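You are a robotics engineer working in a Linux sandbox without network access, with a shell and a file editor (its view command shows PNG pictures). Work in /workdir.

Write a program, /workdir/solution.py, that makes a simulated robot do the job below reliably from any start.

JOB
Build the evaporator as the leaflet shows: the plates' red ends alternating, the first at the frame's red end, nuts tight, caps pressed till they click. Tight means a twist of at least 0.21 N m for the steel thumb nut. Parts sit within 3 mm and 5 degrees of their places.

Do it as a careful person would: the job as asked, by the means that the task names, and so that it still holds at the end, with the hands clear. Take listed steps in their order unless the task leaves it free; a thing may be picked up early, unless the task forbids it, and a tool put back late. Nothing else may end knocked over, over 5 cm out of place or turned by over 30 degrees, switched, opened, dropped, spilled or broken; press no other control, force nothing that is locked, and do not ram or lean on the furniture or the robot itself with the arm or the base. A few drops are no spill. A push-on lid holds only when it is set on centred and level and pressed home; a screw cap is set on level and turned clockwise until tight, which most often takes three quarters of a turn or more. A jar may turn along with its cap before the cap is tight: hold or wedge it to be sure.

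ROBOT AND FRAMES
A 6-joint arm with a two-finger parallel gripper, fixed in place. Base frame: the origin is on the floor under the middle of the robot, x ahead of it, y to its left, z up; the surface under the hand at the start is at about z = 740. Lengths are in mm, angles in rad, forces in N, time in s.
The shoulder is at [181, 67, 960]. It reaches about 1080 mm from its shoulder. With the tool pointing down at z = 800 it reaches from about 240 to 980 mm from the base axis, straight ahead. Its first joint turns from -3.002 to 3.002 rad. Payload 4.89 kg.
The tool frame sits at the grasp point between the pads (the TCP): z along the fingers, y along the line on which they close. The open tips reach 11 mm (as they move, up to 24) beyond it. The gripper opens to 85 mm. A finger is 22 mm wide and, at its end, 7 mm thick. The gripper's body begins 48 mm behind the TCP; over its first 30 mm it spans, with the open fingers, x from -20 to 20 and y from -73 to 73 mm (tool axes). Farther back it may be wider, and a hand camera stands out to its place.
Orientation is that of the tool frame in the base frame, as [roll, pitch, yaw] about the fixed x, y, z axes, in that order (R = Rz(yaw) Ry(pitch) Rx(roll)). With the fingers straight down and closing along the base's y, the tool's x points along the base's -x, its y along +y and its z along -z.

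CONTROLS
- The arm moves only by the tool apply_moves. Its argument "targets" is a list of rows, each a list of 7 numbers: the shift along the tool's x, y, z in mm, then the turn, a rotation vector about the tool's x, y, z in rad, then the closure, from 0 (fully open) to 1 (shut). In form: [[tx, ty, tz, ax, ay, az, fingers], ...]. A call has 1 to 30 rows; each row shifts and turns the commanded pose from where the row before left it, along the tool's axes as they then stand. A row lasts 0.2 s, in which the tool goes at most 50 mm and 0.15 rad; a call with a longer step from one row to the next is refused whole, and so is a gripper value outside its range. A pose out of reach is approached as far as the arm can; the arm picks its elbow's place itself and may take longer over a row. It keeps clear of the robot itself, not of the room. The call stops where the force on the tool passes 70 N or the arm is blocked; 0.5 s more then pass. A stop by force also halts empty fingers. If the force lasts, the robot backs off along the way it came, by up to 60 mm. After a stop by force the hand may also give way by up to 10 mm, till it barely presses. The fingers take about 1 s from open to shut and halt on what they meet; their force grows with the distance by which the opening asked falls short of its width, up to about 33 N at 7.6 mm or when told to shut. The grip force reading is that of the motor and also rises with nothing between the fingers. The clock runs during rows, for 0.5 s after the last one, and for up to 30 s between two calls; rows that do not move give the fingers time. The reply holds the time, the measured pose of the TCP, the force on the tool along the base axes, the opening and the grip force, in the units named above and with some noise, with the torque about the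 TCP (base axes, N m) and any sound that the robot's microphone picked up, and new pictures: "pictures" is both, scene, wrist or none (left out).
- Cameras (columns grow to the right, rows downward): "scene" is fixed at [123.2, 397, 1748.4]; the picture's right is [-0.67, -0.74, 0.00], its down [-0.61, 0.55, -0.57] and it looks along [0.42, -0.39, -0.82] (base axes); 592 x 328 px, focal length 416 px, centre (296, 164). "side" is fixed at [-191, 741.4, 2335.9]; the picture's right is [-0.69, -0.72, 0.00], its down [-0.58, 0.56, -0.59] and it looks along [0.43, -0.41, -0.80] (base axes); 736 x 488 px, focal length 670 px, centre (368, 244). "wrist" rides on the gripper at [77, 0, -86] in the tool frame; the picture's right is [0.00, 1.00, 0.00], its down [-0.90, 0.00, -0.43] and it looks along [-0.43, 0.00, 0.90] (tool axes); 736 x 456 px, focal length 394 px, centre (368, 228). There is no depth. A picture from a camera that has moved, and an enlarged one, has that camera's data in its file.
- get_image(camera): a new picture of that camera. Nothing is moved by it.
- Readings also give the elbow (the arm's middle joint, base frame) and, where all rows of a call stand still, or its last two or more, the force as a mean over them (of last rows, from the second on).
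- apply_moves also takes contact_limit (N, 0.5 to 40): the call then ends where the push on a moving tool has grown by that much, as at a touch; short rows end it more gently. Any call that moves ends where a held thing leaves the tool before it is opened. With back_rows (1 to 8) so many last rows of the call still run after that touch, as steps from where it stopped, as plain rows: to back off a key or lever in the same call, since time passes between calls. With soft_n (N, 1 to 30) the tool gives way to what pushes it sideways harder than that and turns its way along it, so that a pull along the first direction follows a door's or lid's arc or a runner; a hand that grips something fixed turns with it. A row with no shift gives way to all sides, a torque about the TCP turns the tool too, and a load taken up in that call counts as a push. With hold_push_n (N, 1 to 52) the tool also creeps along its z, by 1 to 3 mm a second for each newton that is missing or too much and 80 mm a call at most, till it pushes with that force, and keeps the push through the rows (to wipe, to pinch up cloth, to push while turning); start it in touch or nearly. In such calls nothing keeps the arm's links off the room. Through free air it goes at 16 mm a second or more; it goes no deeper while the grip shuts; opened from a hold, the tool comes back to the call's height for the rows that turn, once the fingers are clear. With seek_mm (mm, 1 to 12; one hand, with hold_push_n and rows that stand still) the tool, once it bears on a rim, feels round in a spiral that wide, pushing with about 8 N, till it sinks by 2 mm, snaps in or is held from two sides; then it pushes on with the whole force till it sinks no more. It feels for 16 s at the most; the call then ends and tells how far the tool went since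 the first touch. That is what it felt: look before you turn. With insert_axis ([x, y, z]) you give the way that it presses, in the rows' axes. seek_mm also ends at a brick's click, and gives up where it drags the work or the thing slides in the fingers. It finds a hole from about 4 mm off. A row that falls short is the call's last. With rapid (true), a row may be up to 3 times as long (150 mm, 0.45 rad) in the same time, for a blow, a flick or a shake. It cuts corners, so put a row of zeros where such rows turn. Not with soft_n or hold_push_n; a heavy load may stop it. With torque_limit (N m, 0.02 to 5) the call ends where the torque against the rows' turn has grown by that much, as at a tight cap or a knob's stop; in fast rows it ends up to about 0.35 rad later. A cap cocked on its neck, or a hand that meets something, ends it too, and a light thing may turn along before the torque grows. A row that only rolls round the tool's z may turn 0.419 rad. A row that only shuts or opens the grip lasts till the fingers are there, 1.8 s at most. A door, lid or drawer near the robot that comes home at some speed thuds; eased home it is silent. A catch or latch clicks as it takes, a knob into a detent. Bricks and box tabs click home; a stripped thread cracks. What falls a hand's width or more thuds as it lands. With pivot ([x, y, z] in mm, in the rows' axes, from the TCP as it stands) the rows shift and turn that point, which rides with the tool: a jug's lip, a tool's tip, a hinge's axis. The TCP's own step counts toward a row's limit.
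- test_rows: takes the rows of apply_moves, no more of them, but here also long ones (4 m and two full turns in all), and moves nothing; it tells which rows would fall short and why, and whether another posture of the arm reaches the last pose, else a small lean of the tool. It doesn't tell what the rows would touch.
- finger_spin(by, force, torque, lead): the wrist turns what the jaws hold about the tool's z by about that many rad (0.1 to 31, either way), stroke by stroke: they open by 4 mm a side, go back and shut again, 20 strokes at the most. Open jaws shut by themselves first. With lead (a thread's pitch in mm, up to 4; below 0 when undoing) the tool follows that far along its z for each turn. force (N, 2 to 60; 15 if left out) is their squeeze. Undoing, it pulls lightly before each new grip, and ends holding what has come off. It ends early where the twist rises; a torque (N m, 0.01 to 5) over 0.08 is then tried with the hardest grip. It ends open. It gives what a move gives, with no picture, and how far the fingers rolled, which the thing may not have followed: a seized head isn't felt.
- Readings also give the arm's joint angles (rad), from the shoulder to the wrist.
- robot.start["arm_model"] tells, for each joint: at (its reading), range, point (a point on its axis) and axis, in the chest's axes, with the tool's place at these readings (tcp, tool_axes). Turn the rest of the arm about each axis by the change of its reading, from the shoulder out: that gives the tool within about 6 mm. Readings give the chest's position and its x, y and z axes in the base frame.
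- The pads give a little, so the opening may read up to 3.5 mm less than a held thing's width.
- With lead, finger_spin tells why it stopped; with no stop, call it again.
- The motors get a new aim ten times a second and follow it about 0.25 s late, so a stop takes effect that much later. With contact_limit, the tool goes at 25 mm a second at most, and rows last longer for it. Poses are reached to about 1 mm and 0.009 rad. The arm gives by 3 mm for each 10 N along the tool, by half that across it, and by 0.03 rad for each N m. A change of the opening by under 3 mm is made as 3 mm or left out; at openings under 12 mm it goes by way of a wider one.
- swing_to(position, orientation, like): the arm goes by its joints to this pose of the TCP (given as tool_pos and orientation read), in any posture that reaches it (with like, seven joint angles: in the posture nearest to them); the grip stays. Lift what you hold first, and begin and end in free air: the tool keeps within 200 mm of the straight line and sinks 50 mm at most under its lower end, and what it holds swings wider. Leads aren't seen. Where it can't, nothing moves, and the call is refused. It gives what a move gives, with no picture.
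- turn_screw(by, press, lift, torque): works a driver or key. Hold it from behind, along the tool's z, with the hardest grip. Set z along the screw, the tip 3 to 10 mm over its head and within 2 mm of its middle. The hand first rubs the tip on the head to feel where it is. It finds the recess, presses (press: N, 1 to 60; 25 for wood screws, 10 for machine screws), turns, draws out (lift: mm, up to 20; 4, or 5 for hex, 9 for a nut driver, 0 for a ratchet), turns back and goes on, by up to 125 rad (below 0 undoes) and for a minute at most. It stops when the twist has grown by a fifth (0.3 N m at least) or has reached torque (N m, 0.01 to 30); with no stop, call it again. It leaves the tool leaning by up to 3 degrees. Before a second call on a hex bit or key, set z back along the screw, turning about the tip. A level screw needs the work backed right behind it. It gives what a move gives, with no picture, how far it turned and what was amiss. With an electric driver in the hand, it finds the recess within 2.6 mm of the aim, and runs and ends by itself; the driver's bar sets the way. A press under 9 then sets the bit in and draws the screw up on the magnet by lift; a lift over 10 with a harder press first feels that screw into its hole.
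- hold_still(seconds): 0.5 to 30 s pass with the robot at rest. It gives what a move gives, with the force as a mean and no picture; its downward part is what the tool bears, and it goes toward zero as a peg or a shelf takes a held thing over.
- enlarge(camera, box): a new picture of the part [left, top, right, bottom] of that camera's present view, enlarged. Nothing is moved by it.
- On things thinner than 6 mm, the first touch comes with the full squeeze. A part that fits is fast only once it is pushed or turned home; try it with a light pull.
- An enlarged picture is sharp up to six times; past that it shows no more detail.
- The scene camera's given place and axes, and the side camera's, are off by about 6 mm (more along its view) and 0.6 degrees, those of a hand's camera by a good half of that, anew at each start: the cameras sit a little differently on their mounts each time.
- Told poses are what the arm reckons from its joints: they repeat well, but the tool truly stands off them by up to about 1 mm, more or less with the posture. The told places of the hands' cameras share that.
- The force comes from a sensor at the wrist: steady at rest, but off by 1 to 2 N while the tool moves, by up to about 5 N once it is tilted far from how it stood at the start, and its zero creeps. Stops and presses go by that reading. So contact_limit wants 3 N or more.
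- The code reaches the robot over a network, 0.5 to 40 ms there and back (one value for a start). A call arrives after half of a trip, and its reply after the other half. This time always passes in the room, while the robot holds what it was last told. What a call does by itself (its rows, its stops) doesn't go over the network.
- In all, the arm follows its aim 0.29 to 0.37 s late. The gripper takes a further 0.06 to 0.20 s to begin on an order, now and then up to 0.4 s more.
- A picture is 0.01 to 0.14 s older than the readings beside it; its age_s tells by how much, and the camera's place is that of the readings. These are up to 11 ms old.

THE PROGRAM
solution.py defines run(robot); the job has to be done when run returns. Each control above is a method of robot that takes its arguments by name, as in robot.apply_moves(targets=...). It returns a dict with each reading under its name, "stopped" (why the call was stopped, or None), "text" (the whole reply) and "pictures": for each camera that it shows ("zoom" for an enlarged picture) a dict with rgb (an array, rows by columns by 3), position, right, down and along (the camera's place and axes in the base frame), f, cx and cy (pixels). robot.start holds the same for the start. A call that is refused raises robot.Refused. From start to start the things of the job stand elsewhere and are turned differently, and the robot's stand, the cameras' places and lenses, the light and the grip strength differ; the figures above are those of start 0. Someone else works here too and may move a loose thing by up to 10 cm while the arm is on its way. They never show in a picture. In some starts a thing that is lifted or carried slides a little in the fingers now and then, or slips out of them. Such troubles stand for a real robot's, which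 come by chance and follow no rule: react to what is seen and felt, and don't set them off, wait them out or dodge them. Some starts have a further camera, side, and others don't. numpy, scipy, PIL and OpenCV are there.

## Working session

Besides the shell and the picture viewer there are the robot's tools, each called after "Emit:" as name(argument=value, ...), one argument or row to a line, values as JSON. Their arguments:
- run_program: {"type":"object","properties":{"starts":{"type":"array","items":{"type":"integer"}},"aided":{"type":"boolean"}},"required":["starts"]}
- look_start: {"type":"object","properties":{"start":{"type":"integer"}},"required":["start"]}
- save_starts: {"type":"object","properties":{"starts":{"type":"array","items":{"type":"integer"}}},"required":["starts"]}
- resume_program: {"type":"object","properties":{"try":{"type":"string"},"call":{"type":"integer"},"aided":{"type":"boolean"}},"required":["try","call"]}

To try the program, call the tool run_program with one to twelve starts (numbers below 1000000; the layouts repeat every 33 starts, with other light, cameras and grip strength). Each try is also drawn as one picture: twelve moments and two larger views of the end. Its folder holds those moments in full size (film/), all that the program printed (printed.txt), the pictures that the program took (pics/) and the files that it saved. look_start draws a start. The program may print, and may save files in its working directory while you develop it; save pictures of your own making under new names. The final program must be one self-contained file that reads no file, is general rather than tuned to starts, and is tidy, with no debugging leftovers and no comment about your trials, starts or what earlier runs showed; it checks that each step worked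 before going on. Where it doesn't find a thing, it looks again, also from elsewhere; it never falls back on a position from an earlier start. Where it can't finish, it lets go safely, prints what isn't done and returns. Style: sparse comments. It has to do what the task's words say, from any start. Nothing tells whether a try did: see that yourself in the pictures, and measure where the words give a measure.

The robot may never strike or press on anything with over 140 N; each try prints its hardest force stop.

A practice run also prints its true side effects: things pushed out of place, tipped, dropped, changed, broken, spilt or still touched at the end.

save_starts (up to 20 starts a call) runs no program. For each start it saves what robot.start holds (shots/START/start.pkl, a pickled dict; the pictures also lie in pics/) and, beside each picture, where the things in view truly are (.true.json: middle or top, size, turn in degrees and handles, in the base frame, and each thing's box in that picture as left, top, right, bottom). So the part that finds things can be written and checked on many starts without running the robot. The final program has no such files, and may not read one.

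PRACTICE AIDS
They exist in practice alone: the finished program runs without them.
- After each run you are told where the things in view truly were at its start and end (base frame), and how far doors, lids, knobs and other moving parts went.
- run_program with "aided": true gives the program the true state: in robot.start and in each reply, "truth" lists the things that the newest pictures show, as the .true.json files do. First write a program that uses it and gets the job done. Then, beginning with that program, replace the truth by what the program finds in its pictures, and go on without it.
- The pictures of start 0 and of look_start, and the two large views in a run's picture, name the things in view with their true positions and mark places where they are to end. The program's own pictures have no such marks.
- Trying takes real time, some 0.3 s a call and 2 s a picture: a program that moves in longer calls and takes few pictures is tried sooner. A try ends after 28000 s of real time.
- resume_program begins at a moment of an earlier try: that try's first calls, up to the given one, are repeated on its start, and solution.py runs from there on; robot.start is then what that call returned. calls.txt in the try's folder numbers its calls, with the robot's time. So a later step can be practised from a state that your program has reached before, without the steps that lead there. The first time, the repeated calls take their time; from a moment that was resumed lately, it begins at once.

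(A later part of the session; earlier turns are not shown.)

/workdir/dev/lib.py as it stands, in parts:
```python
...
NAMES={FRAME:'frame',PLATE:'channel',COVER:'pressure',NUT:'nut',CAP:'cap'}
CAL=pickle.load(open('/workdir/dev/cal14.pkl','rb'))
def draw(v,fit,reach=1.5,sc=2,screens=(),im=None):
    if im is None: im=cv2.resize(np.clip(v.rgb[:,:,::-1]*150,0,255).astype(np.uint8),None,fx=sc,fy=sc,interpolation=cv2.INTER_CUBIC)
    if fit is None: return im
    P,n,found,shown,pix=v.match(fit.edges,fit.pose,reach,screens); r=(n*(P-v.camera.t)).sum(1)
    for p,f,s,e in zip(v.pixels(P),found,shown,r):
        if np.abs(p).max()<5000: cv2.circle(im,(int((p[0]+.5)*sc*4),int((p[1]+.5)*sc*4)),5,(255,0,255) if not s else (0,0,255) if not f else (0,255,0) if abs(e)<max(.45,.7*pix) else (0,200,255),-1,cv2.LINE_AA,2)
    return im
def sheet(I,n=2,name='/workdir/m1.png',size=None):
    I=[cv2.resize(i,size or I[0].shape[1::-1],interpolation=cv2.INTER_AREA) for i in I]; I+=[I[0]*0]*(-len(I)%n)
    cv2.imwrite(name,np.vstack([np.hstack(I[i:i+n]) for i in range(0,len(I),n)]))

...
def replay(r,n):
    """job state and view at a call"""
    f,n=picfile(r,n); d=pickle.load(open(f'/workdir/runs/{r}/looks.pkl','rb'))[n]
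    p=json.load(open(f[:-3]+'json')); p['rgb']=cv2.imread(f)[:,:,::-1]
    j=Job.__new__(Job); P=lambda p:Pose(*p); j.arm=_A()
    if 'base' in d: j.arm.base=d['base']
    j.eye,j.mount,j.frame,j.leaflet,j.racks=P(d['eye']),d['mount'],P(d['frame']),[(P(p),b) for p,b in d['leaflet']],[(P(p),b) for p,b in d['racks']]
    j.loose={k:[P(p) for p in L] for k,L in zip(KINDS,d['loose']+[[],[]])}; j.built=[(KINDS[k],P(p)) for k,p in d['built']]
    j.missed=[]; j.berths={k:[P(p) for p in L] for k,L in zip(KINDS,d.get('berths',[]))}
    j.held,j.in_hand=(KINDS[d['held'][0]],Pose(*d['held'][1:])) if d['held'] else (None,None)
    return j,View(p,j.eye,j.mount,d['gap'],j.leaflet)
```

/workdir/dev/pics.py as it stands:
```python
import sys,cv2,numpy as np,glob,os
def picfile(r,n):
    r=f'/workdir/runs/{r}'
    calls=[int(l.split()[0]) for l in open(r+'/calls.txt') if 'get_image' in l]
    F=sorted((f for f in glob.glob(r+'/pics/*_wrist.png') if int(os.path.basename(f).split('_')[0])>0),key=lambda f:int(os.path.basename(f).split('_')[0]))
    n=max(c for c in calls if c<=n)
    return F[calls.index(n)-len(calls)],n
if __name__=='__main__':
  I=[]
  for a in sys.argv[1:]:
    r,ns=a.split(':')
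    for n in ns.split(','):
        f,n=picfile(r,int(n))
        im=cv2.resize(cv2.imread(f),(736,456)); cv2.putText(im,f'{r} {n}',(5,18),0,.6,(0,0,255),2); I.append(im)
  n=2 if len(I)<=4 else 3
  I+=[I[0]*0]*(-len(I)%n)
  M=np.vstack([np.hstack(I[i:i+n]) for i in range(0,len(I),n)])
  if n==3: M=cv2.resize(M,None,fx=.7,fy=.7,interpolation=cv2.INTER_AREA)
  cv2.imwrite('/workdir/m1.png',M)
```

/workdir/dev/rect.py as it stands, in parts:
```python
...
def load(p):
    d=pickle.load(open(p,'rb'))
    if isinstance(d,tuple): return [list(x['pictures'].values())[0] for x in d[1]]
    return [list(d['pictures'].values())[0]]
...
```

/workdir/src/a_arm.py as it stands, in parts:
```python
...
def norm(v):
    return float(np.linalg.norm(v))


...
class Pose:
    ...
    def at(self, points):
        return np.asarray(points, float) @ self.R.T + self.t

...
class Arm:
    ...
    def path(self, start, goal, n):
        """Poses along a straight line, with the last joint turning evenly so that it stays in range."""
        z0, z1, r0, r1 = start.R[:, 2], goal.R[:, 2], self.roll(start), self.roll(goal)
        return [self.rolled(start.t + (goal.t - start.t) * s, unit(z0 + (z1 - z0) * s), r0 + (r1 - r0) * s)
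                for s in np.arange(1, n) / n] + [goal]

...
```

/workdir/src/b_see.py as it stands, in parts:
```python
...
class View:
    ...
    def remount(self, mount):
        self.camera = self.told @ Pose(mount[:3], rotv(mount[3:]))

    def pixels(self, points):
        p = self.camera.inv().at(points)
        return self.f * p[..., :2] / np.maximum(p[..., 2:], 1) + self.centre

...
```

Emit:
run_program(
  starts=[25,28,29,30,31,33,34,35,36,37],
)

```text
start 25: the program ran to its end; ended at 251 s after 193 calls; force stops 0; side effects: none; picture: runs/026_start25/film.png
truly, at the start (base frame, mm): evaporator frame middle [476.0, -538.0, 780.0], turned -145.0 degrees; channel plate middle [501.0, -191.0, 756.0], turned -129.0 degrees; channel plate middle [149.0, -580.0, 756.0], turned -136.0 degrees; channel plate middle [564.0, -245.0, 756.0], turned -130.0 degrees; channel plate middle [207.0, -638.0, 756.0], turned -137.0 degrees; channel plate middle [627.0, -299.0, 756.0], turned -129.0 degrees; channel plate middle [266.0, -697.0, 756.0], turned -136.0 degrees; channel plate middle [690.0, -353.0, 756.0], turned -130.0 degrees; channel plate middle [325.0, -756.0, 756.0], turned -137.0 degrees; blue pressure plate middle [324.0, -422.0, 756.0], turned -148.0 degrees; steel thumb nut middle [610.0, -82.0, 748.0], turned -111.0 degrees; steel thumb nut middle [662.0, -152.0, 748.0], turned -134.0 degrees; steel thumb nut middle [784.0, -130.0, 748.0], turned 32.0 degrees; steel thumb nut middle [787.0, -228.0, 748.0], turned 3.0 degrees; yellow port cap middle [103.0, -729.0, 749.0], turned -54.0 degrees; yellow port cap middle [192.0, -860.0, 749.0], turned -83.0 degrees
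truly, at the end (base frame, mm): evaporator frame middle [476.0, -538.0, 780.0], turned -145.0 degrees; channel plate middle [475.0, -537.0, 766.0], turned -144.0 degrees; channel plate middle [475.0, -537.0, 774.0], turned -145.0 degrees; channel plate middle [476.0, -538.0, 770.0], turned 35.0 degrees; channel plate middle [502.0, -191.0, 756.0], turned -129.0 degrees; channel plate middle [476.0, -537.0, 778.0], turned 35.0 degrees; channel plate middle [266.0, -697.0, 756.0], turned -136.0 degrees; channel plate middle [690.0, -353.0, 756.0], turned -130.0 degrees; channel plate middle [325.0, -756.0, 756.0], turned -137.0 degrees; blue pressure plate middle [324.0, -422.0, 756.0], turned -148.0 degrees; steel thumb nut middle [610.0, -82.0, 748.0], turned -111.0 degrees; steel thumb nut middle [662.0, -152.0, 748.0], turned -134.0 degrees; steel thumb nut middle [784.0, -130.0, 748.0], turned 32.0 degrees; steel thumb nut middle [787.0, -228.0, 748.0], turned 3.0 degrees; yellow port cap middle [103.0, -729.0, 749.0], turned -54.0 degrees; yellow port cap middle [192.0, -860.0, 749.0], turned -83.0 degrees
Stopped: the channel plate does not go onto its place. Not done: plate 5, plate 6, plate 7, plate 8, the pressure plate, nut 1, nut 2, nut 3, nut 4, tightening the nuts, cap 1, cap 2, cap 3, cap 4.
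193

start 28: the program ran to its end; ended at 1243 s after 801 calls; force stops 0; side effects: none; picture: runs/026_start28/film.png
truly, at the start (base frame, mm): evaporator frame middle [556.0, -556.0, 780.0], turned -135.0 degrees; channel plate middle [601.0, -248.0, 756.0], turned -134.0 degrees; channel plate middle [255.0, -615.0, 756.0], turned -136.0 degrees; channel plate middle [660.0, -307.0, 756.0], turned -135.0 degrees; channel plate middle [313.0, -674.0, 756.0], turned -137.0 degrees; channel plate middle [718.0, -367.0, 756.0], turned -134.0 degrees; channel plate middle [372.0, -733.0, 756.0], turned -136.0 degrees; channel plate middle [776.0, -426.0, 756.0], turned -135.0 degrees; channel plate middle [431.0, -791.0, 756.0], turned -137.0 degrees; blue pressure plate middle [433.0, -472.0, 756.0], turned -137.0 degrees; steel thumb nut middle [846.0, -279.0, 748.0], turned -48.0 degrees; steel thumb nut middle [784.0, -195.0, 748.0], turned -164.0 degrees; steel thumb nut middle [862.0, -185.0, 748.0], turned 127.0 degrees; steel thumb nut middle [992.0, -400.0, 748.0], turned -32.0 degrees; yellow port cap middle [187.0, -738.0, 749.0], turned 83.0 degrees; yellow port cap middle [119.0, -754.0, 749.0], turned -108.0 degrees
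truly, at the end (base frame, mm): evaporator frame middle [556.0, -556.0, 780.0], turned -135.0 degrees; channel plate middle [557.0, -556.0, 766.0], turned -135.0 degrees; channel plate middle [556.0, -556.0, 769.0], turned 45.0 degrees; channel plate middle [556.0, -556.0, 773.0], turned -135.0 degrees; channel plate middle [556.0, -556.0, 777.0], turned 44.0 degrees; channel plate middle [556.0, -556.0, 781.0], turned -135.0 degrees; channel plate middle [556.0, -556.0, 785.0], turned 45.0 degrees; channel plate middle [556.0, -556.0, 789.0], turned -135.0 degrees; channel plate middle [555.0, -556.0, 793.0], turned 45.0 degrees; blue pressure plate middle [556.0, -556.0, 811.0], turned -136.0 degrees; steel thumb nut middle [500.0, -546.0, 808.0], turned -84.0 degrees; steel thumb nut middle [547.0, -500.0, 808.0], turned 160.0 degrees; steel thumb nut middle [565.0, -612.0, 808.0], turned 92.0 degrees; steel thumb nut middle [612.0, -565.0, 808.0], turned 55.0 degrees; yellow port cap middle [497.0, -595.0, 820.0], turned 107.0 degrees; yellow port cap middle [516.0, -614.0, 820.0], turned -55.0 degrees
The evaporator is built.
801 seek@451

start 29: the program ran to its end; ended at 1485 s after 1014 calls; force stops 0; side effects: none; picture: runs/026_start29/film.png
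truly, at the start (base frame, mm): evaporator frame middle [390.0, -535.0, 780.0], turned -151.0 degrees; channel plate middle [424.0, -190.0, 756.0], turned -131.0 degrees; channel plate middle [61.0, -607.0, 756.0], turned -134.0 degrees; channel plate middle [485.0, -246.0, 756.0], turned -132.0 degrees; channel plate middle [122.0, -664.0, 756.0], turned -135.0 degrees; channel plate middle [546.0, -302.0, 756.0], turned -131.0 degrees; channel plate middle [183.0, -720.0, 756.0], turned -134.0 degrees; channel plate middle [608.0, -358.0, 756.0], turned -132.0 degrees; channel plate middle [243.0, -777.0, 756.0], turned -135.0 degrees; blue pressure plate middle [285.0, -395.0, 756.0], turned -138.0 degrees; steel thumb nut middle [562.0, -112.0, 748.0], turned 132.0 degrees; steel thumb nut middle [637.0, -197.0, 748.0], turned -4.0 degrees; steel thumb nut middle [746.0, -206.0, 748.0], turned -154.0 degrees; steel thumb nut middle [783.0, -461.0, 748.0], turned 71.0 degrees; yellow port cap middle [52.0, -823.0, 749.0], turned -129.0 degrees; yellow port cap middle [23.0, -790.0, 749.0], turned -106.0 degrees
truly, at the end (base frame, mm): evaporator frame middle [390.0, -535.0, 780.0], turned -151.0 degrees; channel plate middle [390.0, -535.0, 766.0], turned -151.0 degrees; channel plate middle [390.0, -534.0, 777.0], turned 29.0 degrees; channel plate middle [390.0, -535.0, 769.0], turned 29.0 degrees; channel plate middle [391.0, -535.0, 785.0], turned 29.0 degrees; channel plate middle [390.0, -535.0, 773.0], turned -151.0 degrees; channel plate middle [389.0, -535.0, 789.0], turned -151.0 degrees; channel plate middle [389.0, -535.0, 781.0], turned -151.0 degrees; channel plate middle [391.0, -535.0, 793.0], turned 29.0 degrees; blue pressure plate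 middle [390.0, -534.0, 810.0], turned -151.0 degrees; steel thumb nut middle [397.0, -479.0, 808.0], turned 91.0 degrees; steel thumb nut middle [383.0, -591.0, 808.0], turned -43.0 degrees; steel thumb nut middle [339.0, -511.0, 808.0], turned -122.0 degrees; steel thumb nut middle [441.0, -559.0, 808.0], turned 117.0 degrees; yellow port cap middle [336.0, -579.0, 820.0], turned -145.0 degrees; yellow port cap middle [323.0, -555.0, 820.0], turned -78.0 degrees
The evaporator is built.
1014 aims4@91 seek@233 slip nut@378 search nut@381+2 standup nut@394 seek@443 miss cap@889 search cap@889+2 search cap@940+2 seek@1006

start 30: the program ran to its end; ended at 1382 s after 912 calls; force stops 0; side effects: none; picture: runs/026_start30/film.png
truly, at the start (base frame, mm): evaporator frame middle [604.0, -524.0, 780.0], turned -137.0 degrees; channel plate middle [630.0, -195.0, 756.0], turned -134.0 degrees; channel plate middle [297.0, -543.0, 756.0], turned -140.0 degrees; channel plate middle [689.0, -254.0, 756.0], turned -135.0 degrees; channel plate middle [352.0, -606.0, 756.0], turned -141.0 degrees; channel plate middle [747.0, -313.0, 756.0], turned -134.0 degrees; channel plate middle [406.0, -668.0, 756.0], turned -140.0 degrees; channel plate middle [805.0, -373.0, 756.0], turned -135.0 degrees; channel plate middle [461.0, -731.0, 756.0], turned -141.0 degrees; blue pressure plate middle [477.0, -381.0, 756.0], turned -134.0 degrees; steel thumb nut middle [721.0, -87.0, 748.0], turned -110.0 degrees; steel thumb nut middle [806.0, -131.0, 748.0], turned -101.0 degrees; steel thumb nut middle [923.0, -295.0, 748.0], turned 82.0 degrees; steel thumb nut middle [1006.0, -391.0, 748.0], turned -144.0 degrees; yellow port cap middle [155.0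, -658.0, 749.0], turned -98.0 degrees; yellow port cap middle [208.0, -707.0, 749.0], turned 43.0 degrees
truly, at the end (base frame, mm): evaporator frame middle [604.0, -524.0, 780.0], turned -137.0 degrees; channel plate middle [604.0, -525.0, 769.0], turned 43.0 degrees; channel plate middle [603.0, -524.0, 766.0], turned -137.0 degrees; channel plate middle [604.0, -524.0, 776.0], turned 43.0 degrees; channel plate middle [604.0, -525.0, 773.0], turned -137.0 degrees; channel plate middle [604.0, -523.0, 784.0], turned 43.0 degrees; channel plate middle [604.0, -524.0, 780.0], turned -137.0 degrees; channel plate middle [604.0, -524.0, 788.0], turned -137.0 degrees; channel plate middle [604.0, -524.0, 792.0], turned 43.0 degrees; blue pressure plate middle [603.0, -525.0, 810.0], turned -137.0 degrees; steel thumb nut middle [596.0, -468.0, 808.0], turned -179.0 degrees; steel thumb nut middle [611.0, -580.0, 808.0], turned -138.0 degrees; steel thumb nut middle [548.0, -513.0, 808.0], turned -92.0 degrees; steel thumb nut middle [659.0, -535.0, 808.0], turned -112.0 degrees; yellow port cap middle [543.0, -562.0, 820.0], turned -76.0 degrees; yellow port cap middle [562.0, -582.0, 820.0], turned 96.0 degrees
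The evaporator is built.
912 slip chann@160 search chann@163+2 seek@246 seek@254 seek@262 slip press@265 search press@268+2 search nut@293+2 miss nut@301 search nut@301+2

start 31: the program ran to its end; ended at 1324 s after 882 calls; force stops 0; side effects: none; picture: runs/026_start31/film.png
truly, at the start (base frame, mm): evaporator frame middle [460.0, -450.0, 780.0], turned 50.0 degrees; channel plate middle [529.0, -141.0, 756.0], turned -134.0 degrees; channel plate middle [142.0, -548.0, 756.0], turned -124.0 degrees; channel plate middle [587.0, -201.0, 756.0], turned -135.0 degrees; channel plate middle [211.0, -593.0, 756.0], turned -125.0 degrees; channel plate middle [645.0, -261.0, 756.0], turned -134.0 degrees; channel plate middle [280.0, -639.0, 756.0], turned -124.0 degrees; channel plate middle [703.0, -320.0, 756.0], turned -135.0 degrees; channel plate middle [350.0, -685.0, 756.0], turned -125.0 degrees; blue pressure plate middle [363.0, -320.0, 756.0], turned -138.0 degrees; steel thumb nut middle [630.0, 7.0, 748.0], turned 145.0 degrees; steel thumb nut middle [817.0, -107.0, 748.0], turned 9.0 degrees; steel thumb nut middle [678.0, -72.0, 748.0], turned 156.0 degrees; steel thumb nut middle [781.0, -188.0, 748.0], turned 147.0 degrees; yellow port cap middle [85.0, -716.0, 749.0], turned 151.0 degrees; yellow port cap middle [48.0, -658.0, 749.0], turned -72.0 degrees
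truly, at the end (base frame, mm): evaporator frame middle [460.0, -450.0, 780.0], turned 50.0 degrees; channel plate middle [460.0, -450.0, 766.0], turned 50.0 degrees; channel plate middle [460.0, -450.0, 769.0], turned -130.0 degrees; channel plate middle [461.0, -450.0, 773.0], turned 50.0 degrees; channel plate middle [461.0, -450.0, 776.0], turned -130.0 degrees; channel plate middle [461.0, -450.0, 780.0], turned 50.0 degrees; channel plate middle [461.0, -449.0, 784.0], turned -130.0 degrees; channel plate middle [461.0, -450.0, 788.0], turned 50.0 degrees; channel plate middle [461.0, -450.0, 792.0], turned -130.0 degrees; blue pressure plate middle [461.0, -449.0, 810.0], turned -130.0 degrees; steel thumb nut middle [474.0, -505.0, 808.0], turned 105.0 degrees; steel thumb nut middle [404.0, -446.0, 808.0], turned -175.0 degrees; steel thumb nut middle [446.0, -395.0, 808.0], turned 128.0 degrees; steel thumb nut middle [517.0, -454.0, 808.0], turned -30.0 degrees; yellow port cap middle [495.0, -388.0, 820.0], turned -149.0 degrees; yellow port cap middle [516.0, -405.0, 820.0], turned -41.0 degrees
The evaporator is built.
882 miss nut@404 search nut@404+2 seek@763 seek@793 slip cap@810 search cap@813+2 standup cap@826

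start 33: the program ran to its end; ended at 1255 s after 838 calls; force stops 0; side effects: none; picture: runs/026_start33/film.png
truly, at the start (base frame, mm): evaporator frame middle [672.0, -93.0, 780.0], turned -75.0 degrees; channel plate middle [465.0, 155.0, 756.0], turned -89.0 degrees; channel plate middle [446.0, -332.0, 756.0], turned -95.0 degrees; channel plate middle [548.0, 155.0, 756.0], turned -89.0 degrees; channel plate middle [529.0, -337.0, 756.0], turned -96.0 degrees; channel plate middle [631.0, 155.0, 756.0], turned -89.0 degrees; channel plate middle [612.0, -343.0, 756.0], turned -95.0 degrees; channel plate middle [714.0, 155.0, 756.0], turned -89.0 degrees; channel plate middle [695.0, -348.0, 756.0], turned -96.0 degrees; blue pressure plate middle [475.0, -86.0, 756.0], turned -86.0 degrees; steel thumb nut middle [544.0, 369.0, 748.0], turned -76.0 degrees; steel thumb nut middle [598.0, 291.0, 748.0], turned -84.0 degrees; steel thumb nut middle [643.0, 359.0, 748.0], turned -44.0 degrees; steel thumb nut middle [830.0, 405.0, 748.0], turned -66.0 degrees; yellow port cap middle [452.0, -581.0, 749.0], turned 139.0 degrees; yellow port cap middle [624.0, -499.0, 749.0], turned -95.0 degrees
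truly, at the end (base frame, mm): evaporator frame middle [672.0, -93.0, 780.0], turned -75.0 degrees; channel plate middle [672.0, -92.0, 766.0], turned -75.0 degrees; channel plate middle [673.0, -93.0, 769.0], turned 105.0 degrees; channel plate middle [672.0, -93.0, 773.0], turned -75.0 degrees; channel plate middle [672.0, -93.0, 776.0], turned 105.0 degrees; channel plate middle [673.0, -93.0, 780.0], turned -75.0 degrees; channel plate middle [672.0, -93.0, 784.0], turned 105.0 degrees; channel plate middle [672.0, -93.0, 788.0], turned -75.0 degrees; channel plate middle [672.0, -94.0, 792.0], turned 105.0 degrees; blue pressure plate middle [672.0, -93.0, 810.0], turned -75.0 degrees; steel thumb nut middle [619.0, -73.0, 808.0], turned -111.0 degrees; steel thumb nut middle [725.0, -113.0, 808.0], turned -100.0 degrees; steel thumb nut middle [636.0, -137.0, 808.0], turned 129.0 degrees; steel thumb nut middle [708.0, -49.0, 808.0], turned 108.0 degrees; yellow port cap middle [677.0, -164.0, 820.0], turned -157.0 degrees; yellow port cap middle [642.0, -30.0, 820.0], turned -18.0 degrees
The evaporator is built.
838 findframe@219 aims2@229

start 34: the program ran to its end; ended at 1259 s after 848 calls; force stops 0; side effects: none; picture: runs/026_start34/film.png
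truly, at the start (base frame, mm): evaporator frame middle [447.0, -580.0, 780.0], turned -138.0 degrees; channel plate middle [485.0, -210.0, 756.0], turned -135.0 degrees; channel plate middle [120.0, -614.0, 756.0], turned -137.0 degrees; channel plate middle [543.0, -270.0, 756.0], turned -136.0 degrees; channel plate middle [179.0, -673.0, 756.0], turned -138.0 degrees; channel plate middle [600.0, -330.0, 756.0], turned -135.0 degrees; channel plate middle [237.0, -733.0, 756.0], turned -137.0 degrees; channel plate middle [658.0, -389.0, 756.0], turned -136.0 degrees; channel plate middle [295.0, -792.0, 756.0], turned -138.0 degrees; blue pressure plate middle [315.0, -475.0, 756.0], turned 62.0 degrees; steel thumb nut middle [605.0, -99.0, 748.0], turned 99.0 degrees; steel thumb nut middle [657.0, -179.0, 748.0], turned 173.0 degrees; steel thumb nut middle [719.0, -220.0, 748.0], turned 28.0 degrees; steel thumb nut middle [788.0, -267.0, 748.0], turned 114.0 degrees; yellow port cap middle [-9.0, -739.0, 749.0], turned -94.0 degrees; yellow port cap middle [9.0, -687.0, 749.0], turned 134.0 degrees
truly, at the end (base frame, mm): evaporator frame middle [447.0, -580.0, 780.0], turned -138.0 degrees; channel plate middle [447.0, -580.0, 766.0], turned -138.0 degrees; channel plate middle [447.0, -580.0, 773.0], turned -138.0 degrees; channel plate middle [447.0, -580.0, 769.0], turned 42.0 degrees; channel plate middle [447.0, -580.0, 780.0], turned -139.0 degrees; channel plate middle [448.0, -580.0, 776.0], turned 41.0 degrees; channel plate middle [447.0, -580.0, 788.0], turned -138.0 degrees; channel plate middle [447.0, -580.0, 784.0], turned 41.0 degrees; channel plate middle [448.0, -580.0, 792.0], turned 42.0 degrees; blue pressure plate middle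 [447.0, -581.0, 810.0], turned 42.0 degrees; steel thumb nut middle [441.0, -524.0, 808.0], turned 60.0 degrees; steel thumb nut middle [453.0, -636.0, 808.0], turned 139.0 degrees; steel thumb nut middle [392.0, -568.0, 808.0], turned -143.0 degrees; steel thumb nut middle [502.0, -593.0, 808.0], turned -41.0 degrees; yellow port cap middle [404.0, -637.0, 820.0], turned -28.0 degrees; yellow port cap middle [386.0, -617.0, 820.0], turned 177.0 degrees
The evaporator is built.
848 slip chann@148 search chann@151+2

start 35: the program ran to its end; ended at 1192 s after 828 calls; force stops 0; side effects: none; picture: runs/026_start35/film.png
truly, at the start (base frame, mm): evaporator frame middle [455.0, -511.0, 780.0], turned 43.0 degrees; channel plate middle [509.0, -219.0, 756.0], turned -133.0 degrees; channel plate middle [155.0, -599.0, 756.0], turned -131.0 degrees; channel plate middle [568.0, -278.0, 756.0], turned -134.0 degrees; channel plate middle [219.0, -652.0, 756.0], turned -132.0 degrees; channel plate middle [627.0, -336.0, 756.0], turned -133.0 degrees; channel plate middle [283.0, -705.0, 756.0], turned -131.0 degrees; channel plate middle [685.0, -395.0, 756.0], turned -134.0 degrees; channel plate middle [347.0, -758.0, 756.0], turned -132.0 degrees; blue pressure plate middle [306.0, -406.0, 756.0], turned -135.0 degrees; steel thumb nut middle [738.0, -135.0, 748.0], turned 167.0 degrees; steel thumb nut middle [721.0, -239.0, 748.0], turned 59.0 degrees; steel thumb nut middle [811.0, -183.0, 748.0], turned 170.0 degrees; steel thumb nut middle [855.0, -366.0, 748.0], turned -107.0 degrees; yellow port cap middle [16.0, -722.0, 749.0], turned -17.0 degrees; yellow port cap middle [84.0, -758.0, 749.0], turned 155.0 degrees
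truly, at the end (base frame, mm): evaporator frame middle [455.0, -511.0, 780.0], turned 43.0 degrees; channel plate middle [455.0, -510.0, 766.0], turned 43.0 degrees; channel plate middle [455.0, -511.0, 773.0], turned 43.0 degrees; channel plate middle [455.0, -511.0, 769.0], turned -137.0 degrees; channel plate middle [455.0, -511.0, 780.0], turned 43.0 degrees; channel plate middle [455.0, -511.0, 776.0], turned -137.0 degrees; channel plate middle [455.0, -511.0, 784.0], turned -136.0 degrees; channel plate middle [455.0, -511.0, 788.0], turned 43.0 degrees; channel plate middle [455.0, -511.0, 792.0], turned -137.0 degrees; blue pressure plate middle [455.0, -510.0, 810.0], turned -137.0 degrees; steel thumb nut middle [462.0, -567.0, 808.0], turned 129.0 degrees; steel thumb nut middle [447.0, -455.0, 808.0], turned 33.0 degrees; steel thumb nut middle [510.0, -522.0, 808.0], turned -11.0 degrees; steel thumb nut middle [399.0, -500.0, 808.0], turned 117.0 degrees; yellow port cap middle [515.0, -473.0, 820.0], turned 27.0 degrees; yellow port cap middle [496.0, -453.0, 820.0], turned -152.0 degrees
The evaporator is built.
828

start 36: the program ran to its end; ended at 1169 s after 802 calls; force stops 0; side effects: none; picture: runs/026_start36/film.png
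truly, at the start (base frame, mm): evaporator frame middle [522.0, -605.0, 780.0], turned -138.0 degrees; channel plate middle [518.0, -260.0, 756.0], turned -124.0 degrees; channel plate middle [172.0, -618.0, 756.0], turned -135.0 degrees; channel plate middle [585.0, -309.0, 756.0], turned -125.0 degrees; channel plate middle [232.0, -676.0, 756.0], turned -136.0 degrees; channel plate middle [653.0, -357.0, 756.0], turned -124.0 degrees; channel plate middle [292.0, -733.0, 756.0], turned -135.0 degrees; channel plate middle [720.0, -406.0, 756.0], turned -125.0 degrees; channel plate middle [351.0, -791.0, 756.0], turned -136.0 degrees; blue pressure plate middle [396.0, -482.0, 756.0], turned -126.0 degrees; steel thumb nut middle [735.0, -207.0, 748.0], turned 125.0 degrees; steel thumb nut middle [922.0, -256.0, 748.0], turned 107.0 degrees; steel thumb nut middle [795.0, -245.0, 748.0], turned -72.0 degrees; steel thumb nut middle [877.0, -482.0, 748.0], turned -134.0 degrees; yellow port cap middle [145.0, -863.0, 749.0], turned -160.0 degrees; yellow port cap middle [206.0, -831.0, 749.0], turned -116.0 degrees
truly, at the end (base frame, mm): evaporator frame middle [522.0, -605.0, 780.0], turned -139.0 degrees; channel plate middle [522.0, -605.0, 766.0], turned -139.0 degrees; channel plate middle [522.0, -606.0, 773.0], turned -139.0 degrees; channel plate middle [522.0, -605.0, 769.0], turned 41.0 degrees; channel plate middle [521.0, -605.0, 781.0], turned -139.0 degrees; channel plate middle [522.0, -604.0, 777.0], turned 41.0 degrees; channel plate middle [522.0, -605.0, 785.0], turned 41.0 degrees; channel plate middle [522.0, -606.0, 789.0], turned -139.0 degrees; channel plate middle [522.0, -605.0, 793.0], turned 42.0 degrees; blue pressure plate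 middle [521.0, -606.0, 811.0], turned -139.0 degrees; steel thumb nut middle [516.0, -549.0, 808.0], turned 96.0 degrees; steel thumb nut middle [467.0, -592.0, 808.0], turned 57.0 degrees; steel thumb nut middle [528.0, -661.0, 808.0], turned -99.0 degrees; steel thumb nut middle [577.0, -618.0, 808.0], turned -113.0 degrees; yellow port cap middle [478.0, -661.0, 820.0], turned -109.0 degrees; yellow port cap middle [461.0, -641.0, 820.0], turned -85.0 degrees
The evaporator is built.
802 miss nut@368 search nut@368+4

start 37: the program ran to its end; ended at 1301 s after 902 calls; force stops 0; side effects: none; picture: runs/026_start37/film.png
truly, at the start (base frame, mm): evaporator frame middle [473.0, -465.0, 780.0], turned -139.0 degrees; channel plate middle [510.0, -134.0, 756.0], turned -133.0 degrees; channel plate middle [146.0, -484.0, 756.0], turned -138.0 degrees; channel plate middle [569.0, -193.0, 756.0], turned -134.0 degrees; channel plate middle [202.0, -544.0, 756.0], turned -139.0 degrees; channel plate middle [628.0, -251.0, 756.0], turned -133.0 degrees; channel plate middle [259.0, -605.0, 756.0], turned -138.0 degrees; channel plate middle [687.0, -310.0, 756.0], turned -134.0 degrees; channel plate middle [316.0, -666.0, 756.0], turned -139.0 degrees; blue pressure plate middle [374.0, -352.0, 756.0], turned 41.0 degrees; steel thumb nut middle [678.0, -49.0, 748.0], turned -47.0 degrees; steel thumb nut middle [762.0, -184.0, 748.0], turned -34.0 degrees; steel thumb nut middle [826.0, -246.0, 748.0], turned 108.0 degrees; steel thumb nut middle [935.0, -225.0, 748.0], turned -35.0 degrees; yellow port cap middle [139.0, -672.0, 749.0], turned -49.0 degrees; yellow port cap middle [111.0, -780.0, 749.0], turned -66.0 degrees
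truly, at the end (base frame, mm): evaporator frame middle [473.0, -465.0, 780.0], turned -139.0 degrees; channel plate middle [474.0, -464.0, 766.0], turned -139.0 degrees; channel plate middle [473.0, -465.0, 769.0], turned 41.0 degrees; channel plate middle [474.0, -465.0, 773.0], turned -139.0 degrees; channel plate middle [473.0, -465.0, 777.0], turned 41.0 degrees; channel plate middle [473.0, -465.0, 781.0], turned -139.0 degrees; channel plate middle [473.0, -464.0, 785.0], turned 41.0 degrees; channel plate middle [473.0, -465.0, 789.0], turned -139.0 degrees; channel plate middle [473.0, -465.0, 793.0], turned 41.0 degrees; blue pressure plate middle [473.0, -465.0, 811.0], turned 41.0 degrees; steel thumb nut middle [468.0, -408.0, 808.0], turned -90.0 degrees; steel thumb nut middle [479.0, -521.0, 808.0], turned -72.0 degrees; steel thumb nut middle [418.0, -451.0, 808.0], turned 6.0 degrees; steel thumb nut middle [528.0, -478.0, 808.0], turned -73.0 degrees; yellow port cap middle [412.0, -500.0, 820.0], turned -18.0 degrees; yellow port cap middle [516.0, -409.0, 820.0], turned -10.0 degrees
The evaporator is built.
902 miss press@219 search press@219+2
```

```bash
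cd /workdir; sed -n '/STEP plate 4/,$p' runs/026_start25/log.txt | cut -c1-175; sed -n '/^\[7[0-9] /,/^\[9[2-9] /p' runs/026_start29/log.txt | cut -c1-175
```

```text
[95 128.6s] STEP plate 4
[95 128.6s]  take channel plate [ 627.2 -298.4  754. ] y-129.1 tilt0.0
[105 139.2s]    held True share 0.96 n 120 firm 21 z 753.2 moved [-0.4, -0.13, 0.02] [ 0.1 -0.1 -0. ] gap 56.1
[106 140.9s]  take -> True share 0.96 n 120 firm 21 z 753.2 gap 56.1 lean 0.01 roll 1.56
[108 145.7s]    held True share 0.96 n 127 firm 29 z 851.8 moved [0.58, 0.01, -0.12] [ 0.5  0.1 -0. ] gap 56.1
[108 145.7s]    frame False share 1.00 n 16 firm 0 z 740.1 off [0.36, -0.5, 0.11] moved [0.0, 0.0] -0.0
[111 152.3s]    ! {'contact_limit': 5} [475.6, -537.4, 796.0] F [-0.3, -0.5, 0.6] gap 56.1 stopped in row 12: the force on the tool changed by as much  {}
[111 152.3s]  placed: over by [ 0.2 -0.3  2.7] F [-0.3 -0.5  0.6]
[114 155.3s]    frame True share 0.83 n 121 firm 22 z 740.1 off [-0.83, -0.24, 0.14] moved [0.81, -0.3] 0.05
[114 155.3s]  seated True share 0.97 n 180 firm 55 z 775.2 [ 1.   0.2 -0.8] r[ 0.1 -0.3 -0.1]
[114 155.3s] STEP plate 5
[114 155.3s]  take channel plate [ 207.  -638.2  753.8] y-136.7 tilt0.0
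[123 167.6s]    held True share 0.96 n 120 firm 21 z 753.4 moved [-0.69, 0.08, 0.07] [-0.  -0.1 -0.2] gap 56.1
[124 169.3s]  take -> True share 0.96 n 120 firm 21 z 753.4 gap 56.1 lean 0.01 roll 0.84
[126 170.8s]    held True share 0.96 n 119 firm 21 z 852.8 moved [0.06, -0.01, -0.14] [-0.5 -0.2  0. ] gap 56.1
[126 170.8s]    frame False share 1.00 n 6 firm 1 z 740.0 off [-0.4, 0.92, -0.0] moved [0.0, 0.0] 0.0
[130 176.9s]    ! {'contact_limit': 5} [474.8, -538.4, 824.1] F [-0.3, -0.3, -0.7] gap 56.1 stopped in row 5: the force on the tool changed by as much a {}
[133 179.1s]    held True share 0.98 n 103 firm 18 z 852.0 moved [0.04, 0.04, 0.1] [ 1.4 -3.5  0.1] gap 56.1
[133 179.1s]    frame True share 0.89 n 76 firm 9 z 740.3 off [1.14, 0.49, 0.33] moved [0.0, 0.0] 0.0
[140 187.1s]    ! {'contact_limit': 5} [473.6, -539.2, 826.4] F [0.2, -1.3, -1.9] gap 56.1 stopped in row 4: the force on the tool changed by as much a {}
[143 189.3s]    held True share 0.98 n 107 firm 25 z 852.3 moved [0.08, -0.02, 0.13] [-0.8 -2.5  0.1] gap 56.1
[143 189.3s]    frame True share 0.93 n 50 firm 10 z 740.0 off [0.94, 0.44, -0.03] moved [0.0, 0.0] 0.0
[146 193.2s]    ! {'contact_limit': 5} [473.5, -538.4, 826.3] F [0.4, -1.4, -0.8] gap 56.1 stopped in row 4: the force on the tool changed by as much a {}
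[149 195.5s]    held True share 0.97 n 106 firm 25 z 852.9 moved [0.03, -0.0, 0.13] [-0.2 -0.5  0. ] gap 56.1
[149 195.5s]    frame True share 0.92 n 80 firm 11 z 740.3 off [1.06, 0.44, 0.28] moved [0.0, 0.0] 0.0
[152 199.4s]    ! {'contact_limit': 5} [473.6, -538.8, 825.5] F [0.1, -1.0, -1.6] gap 56.1 stopped in row 4: the force on the tool changed by as much a {}
[155 201.7s]    held True share 0.96 n 104 firm 24 z 853.2 moved [0.05, -0.0, 0.25] [-0.2 -2.   0. ] gap 56.1
[155 201.7s]    frame True share 0.94 n 84 firm 11 z 740.4 off [0.99, 0.46, 0.36] moved [0.0, 0.0] 0.0
[161 208.7s]    ! {'contact_limit': 5} [473.4, -539.4, 824.0] F [0.0, -1.0, -1.4] gap 56.1 stopped in row 5: the force on the tool changed by as much a {}
[164 211.0s]    held True share 0.97 n 105 firm 25 z 853.3 moved [0.14, 0.01, 0.42] [ 0.3 -2.4  0. ] gap 56.1
[164 211.0s]    frame True share 0.92 n 81 firm 11 z 740.4 off [0.89, 0.41, 0.35] moved [0.0, 0.0] 0.0
[167 214.8s]    ! {'contact_limit': 5} [473.3, -540.8, 825.3] F [0.5, -0.6, -1.0] gap 56.1 stopped in row 4: the force on the tool changed by as much a {}
[170 217.0s]    held True share 0.96 n 103 firm 24 z 853.2 moved [0.01, -0.0, 0.06] [-0.1 -0.8  0. ] gap 56.1
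[170 217.0s]    frame True share 0.92 n 83 firm 12 z 740.2 off [1.1, 0.38, 0.22] moved [0.0, 0.0] 0.0
[173 220.8s]    ! {'contact_limit': 5} [471.5, -538.9, 825.9] F [1.8, -0.7, -0.3] gap 56.1 stopped in row 4: the force on the tool changed by as much a {}
[190 247.3s] PUT ASIDE at [ 500.3 -192.9  873.3]
[193 251.0s] END
[72 96.8s]    ! {'contact_limit': 5} [390.3, -533.4, 793.5] F [-0.2, -1.2, -0.3] gap 56.0 stopped in row 13: the force on the tool changed by as much  {}
[75 99.5s]    held True share 0.97 n 100 firm 16 z 851.9 moved [-0.09, 0.02, 0.69] [ 0.5 -4.2  0.1] gap 56.0
[75 99.5s]    frame True share 0.83 n 67 firm 5 z 740.5 off [-0.79, -0.18, 0.54] moved [0.0, 0.0] 0.0
[79 104.5s]    ! {'contact_limit': 5} [391.8, -534.0, 826.6] F [-0.1, -0.2, -1.1] gap 56.0 stopped in row 4: the force on the tool changed by as much a {}
[82 106.9s]    held True share 0.99 n 98 firm 16 z 853.3 moved [0.04, -0.03, 0.35] [-1.4 -2.4  0. ] gap 56.0
[82 106.9s]    frame True share 0.82 n 68 firm 6 z 740.6 off [-0.7, -0.12, 0.59] moved [0.0, 0.0] 0.0
[85 110.8s]    ! {'contact_limit': 5} [391.8, -532.6, 826.4] F [0.0, -1.0, -1.1] gap 56.0 stopped in row 4: the force on the tool changed by as much a {}
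[88 113.2s]    held True share 0.99 n 99 firm 18 z 852.5 moved [0.06, 0.02, 0.47] [ 0.6 -2.5  0. ] gap 56.0
[88 113.2s]    frame True share 0.85 n 70 firm 7 z 740.5 off [-0.4, -0.19, 0.46] moved [0.0, 0.0] 0.0
[91 119.1s]    ! {'contact_limit': 5} [392.8, -533.1, 786.9] F [-0.4, 0.1, -1.3] gap 56.0 stopped in row 14: the force on the tool changed by as much  {}
[91 119.1s]  placed: over by [ 0.3 -0.7  2.9] F [-0.4  0.1 -1.3]
[94 122.0s]    frame True share 0.82 n 166 firm 56 z 740.2 off [-0.32, -0.36, 0.2] moved [0.46, 0.16] -0.04
```

```bash
cd /workdir && cat > dev/t1.py <<'E'
import sys; sys.path.insert(0,'/workdir/dev')
from lib import *
I=[]
for r,n in [('026_start25',114),('026_start25',133),('026_start29',94),('026_start29',75)]:
    j,v=replay(r,n); im=draw(v,None,sc=1)
    I.append(im)
sheet(I,2)
E
python dev/t1.py; cat dev/aim2.py | head -40
```

```text
from lib import *
import re
for r in sorted(sum((glob.glob('/workdir/runs/%s*'%a) for a in sys.argv[1:]),[])):
    K=pickle.load(open(r+'/looks.pkl','rb')); L=open(r+'/log.txt').read()
    ns=[int(m[1]) for m in re.finditer(r'\[(\d+) [^\n]*held True[^\n]*z 85[^\n]*gap 5[56]',L)]
    H=[K[n]['held'] for n in ns if K[n]['held'][0]==0]
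    out=[]
    for s in 1,-1:
        A=np.array([(h[1][0],h[1][1],np.degrees(np.arctan(h[2][1,0]/h[2][0,0]))) for h in H if h[2][0,0]*s>0]).reshape(-1,3)
        out.append('n%2d x %5.2f y %5.2f+-%.2f yaw %5.2f+-%.2f'%(len(A),A[:,0].mean(),A[:,1].mean(),A[:,1].std(),A[:,2].mean(),A[:,2].std()) if len(A) else ' '*45)
    print(r[-11:],*out,sep=' | ')
```

View /workdir/m1.png

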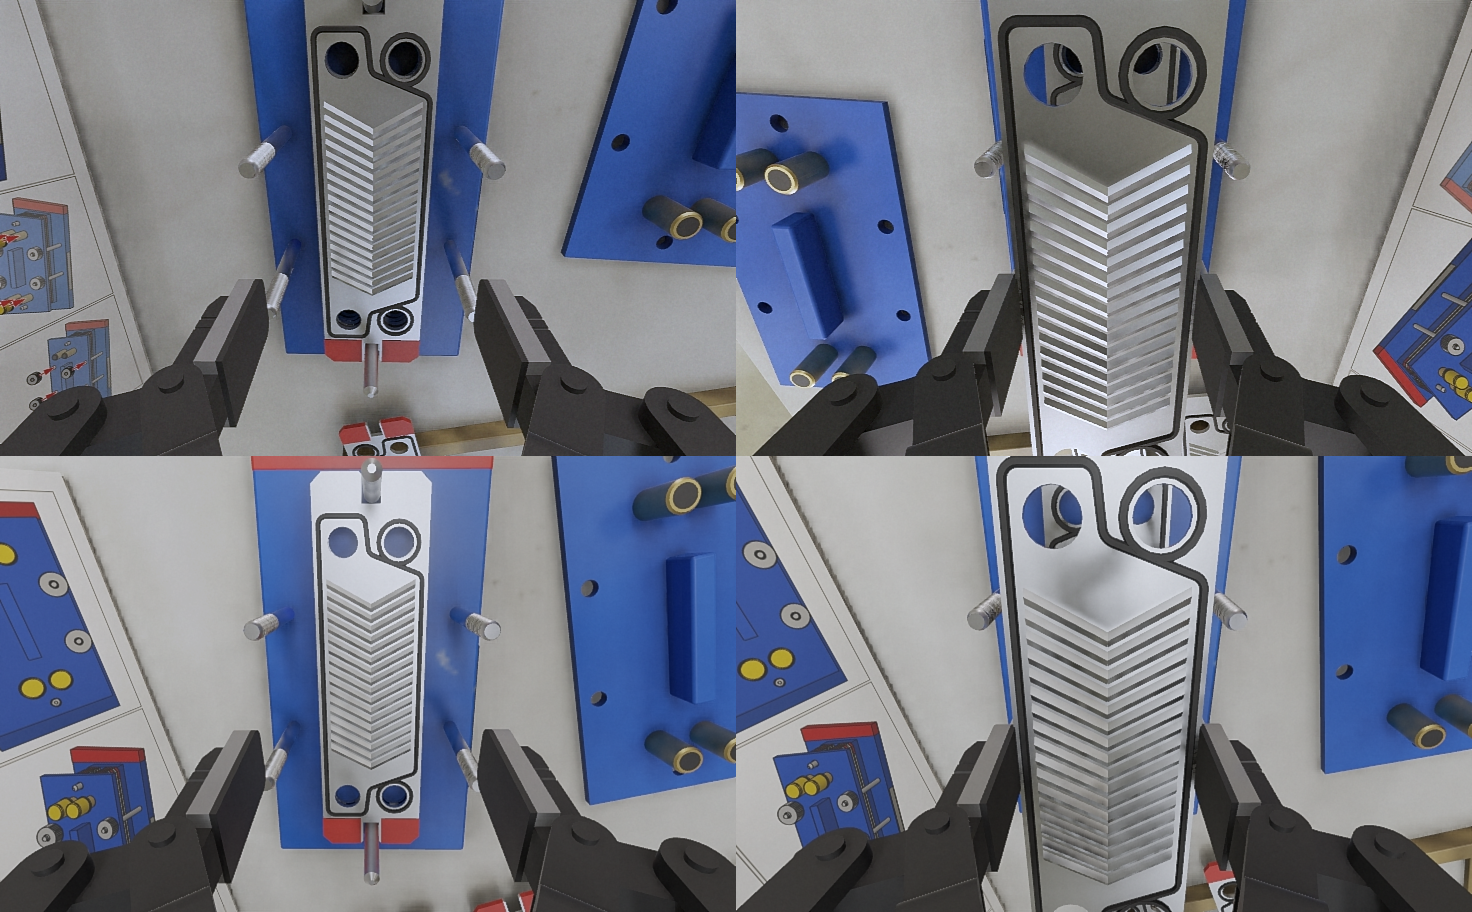

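```bash
cd /workdir && grep "contact_limit': 5" runs/023_start25/log.txt | cut -c1-100 | head -14; cat > dev/t1.py <<'E'
import sys; sys.path.insert(0,'/workdir/dev')
from lib import *
I=[]
def crop(v,P,half=14,sc=8,marks=()):
    uv=v.pixels(P); px=norm(P-v.camera.t)/v.f; h=int(half/px)
    M=np.array([[1,0,-(uv[0]-h)],[0,1,-(uv[1]-h)]],float)*(240/h)
    im=cv2.warpAffine(np.clip(v.rgb[:,:,::-1]*150,0,255).astype(np.uint8),M,(480,480),flags=cv2.INTER_CUBIC)
    for m in marks:
        q=M@np.r_[v.pixels(m),1]; cv2.circle(im,(int(q[0]),int(q[1])),2,(0,255,0),-1)
    return im
r='026_start29'; L=pickle.load(open(f'/workdir/runs/{r}/looks.pkl','rb'))
for n,x,z in [(94,91,60),(94,-91,60),(31,91,60),(31,-91,60),(94,91,36),(94,-91,36)]:
    j,v=replay(r,n); j.mount=L[94]['mount']; v.remount(j.mount); F=Pose(*L[94]['frame'])
    if n==31 and 0: pass
    marks=[F.at([x,y,zz]) for zz in (60,65,70,75) for y in (-4,0,4)] if z==60 else [F.at([np.sign(x)*xx,y,39]) for xx in (84,85,86,87) for y in (-6,-5,-4,4,5,6)]
    I.append(crop(v,F.at([x,0,z+8 if z==60 else 39]),14,marks=marks))
sheet(I,3)
E
python dev/t1.py
```

```text
[51 68.0s]    ! {'contact_limit': 5} [475.2, -537.6, 816.1] F [1.2, -1.3, -1.2] gap 56.1 stopped in 
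[58 76.0s]    ! {'contact_limit': 5} [475.1, -536.9, 826.8] F [-0.3, -0.6, 0.7] gap 56.1 stopped in 
[65 83.7s]    ! {'contact_limit': 5} [474.8, -536.9, 827.1] F [0.6, -0.6, -0.3] gap 56.1 stopped in 
[71 90.3s]    ! {'contact_limit': 5} [474.2, -536.6, 827.6] F [0.1, -1.8, 0.6] gap 56.1 stopped in r
[82 102.4s]    ! {'contact_limit': 5} [475.4, -537.6, 819.6] F [0.3, -1.4, -1.9] gap 56.1 stopped in
[88 111.8s]    ! {'contact_limit': 5} [475.4, -538.0, 780.4] F [0.3, 0.0, 0.3] gap 56.1 stopped in r
[111 147.0s]    ! {'contact_limit': 5} [475.3, -537.6, 787.6] F [-0.7, -0.5, 1.0] gap 56.1 stopped i
[136 178.1s]    ! {'contact_limit': 5} [475.3, -537.8, 791.7] F [0.3, 0.3, 1.1] gap 56.1 stopped in 
[162 211.7s]    ! {'contact_limit': 5} [476.0, -536.9, 795.7] F [0.3, -0.6, -0.3] gap 56.1 stopped i
[182 237.3s]    ! {'contact_limit': 5} [475.7, -537.0, 826.9] F [0.4, -0.4, -1.3] gap 56.1 stopped i
[188 244.1s]    ! {'contact_limit': 5} [474.6, -538.2, 827.2] F [1.4, -1.5, -1.5] gap 56.1 stopped i
[194 250.7s]    ! {'contact_limit': 5} [474.2, -538.2, 827.1] F [-0.4, 0.1, -0.4] gap 56.1 stopped i
[200 257.2s]    ! {'contact_limit': 5} [474.3, -538.0, 827.6] F [-0.1, -0.3, -0.9] gap 56.1 stopped 
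[208 265.9s]    ! {'contact_limit': 5} [474.2, -537.9, 825.6] F [0.6, -0.2, -0.5] gap 56.1 stopped i
```

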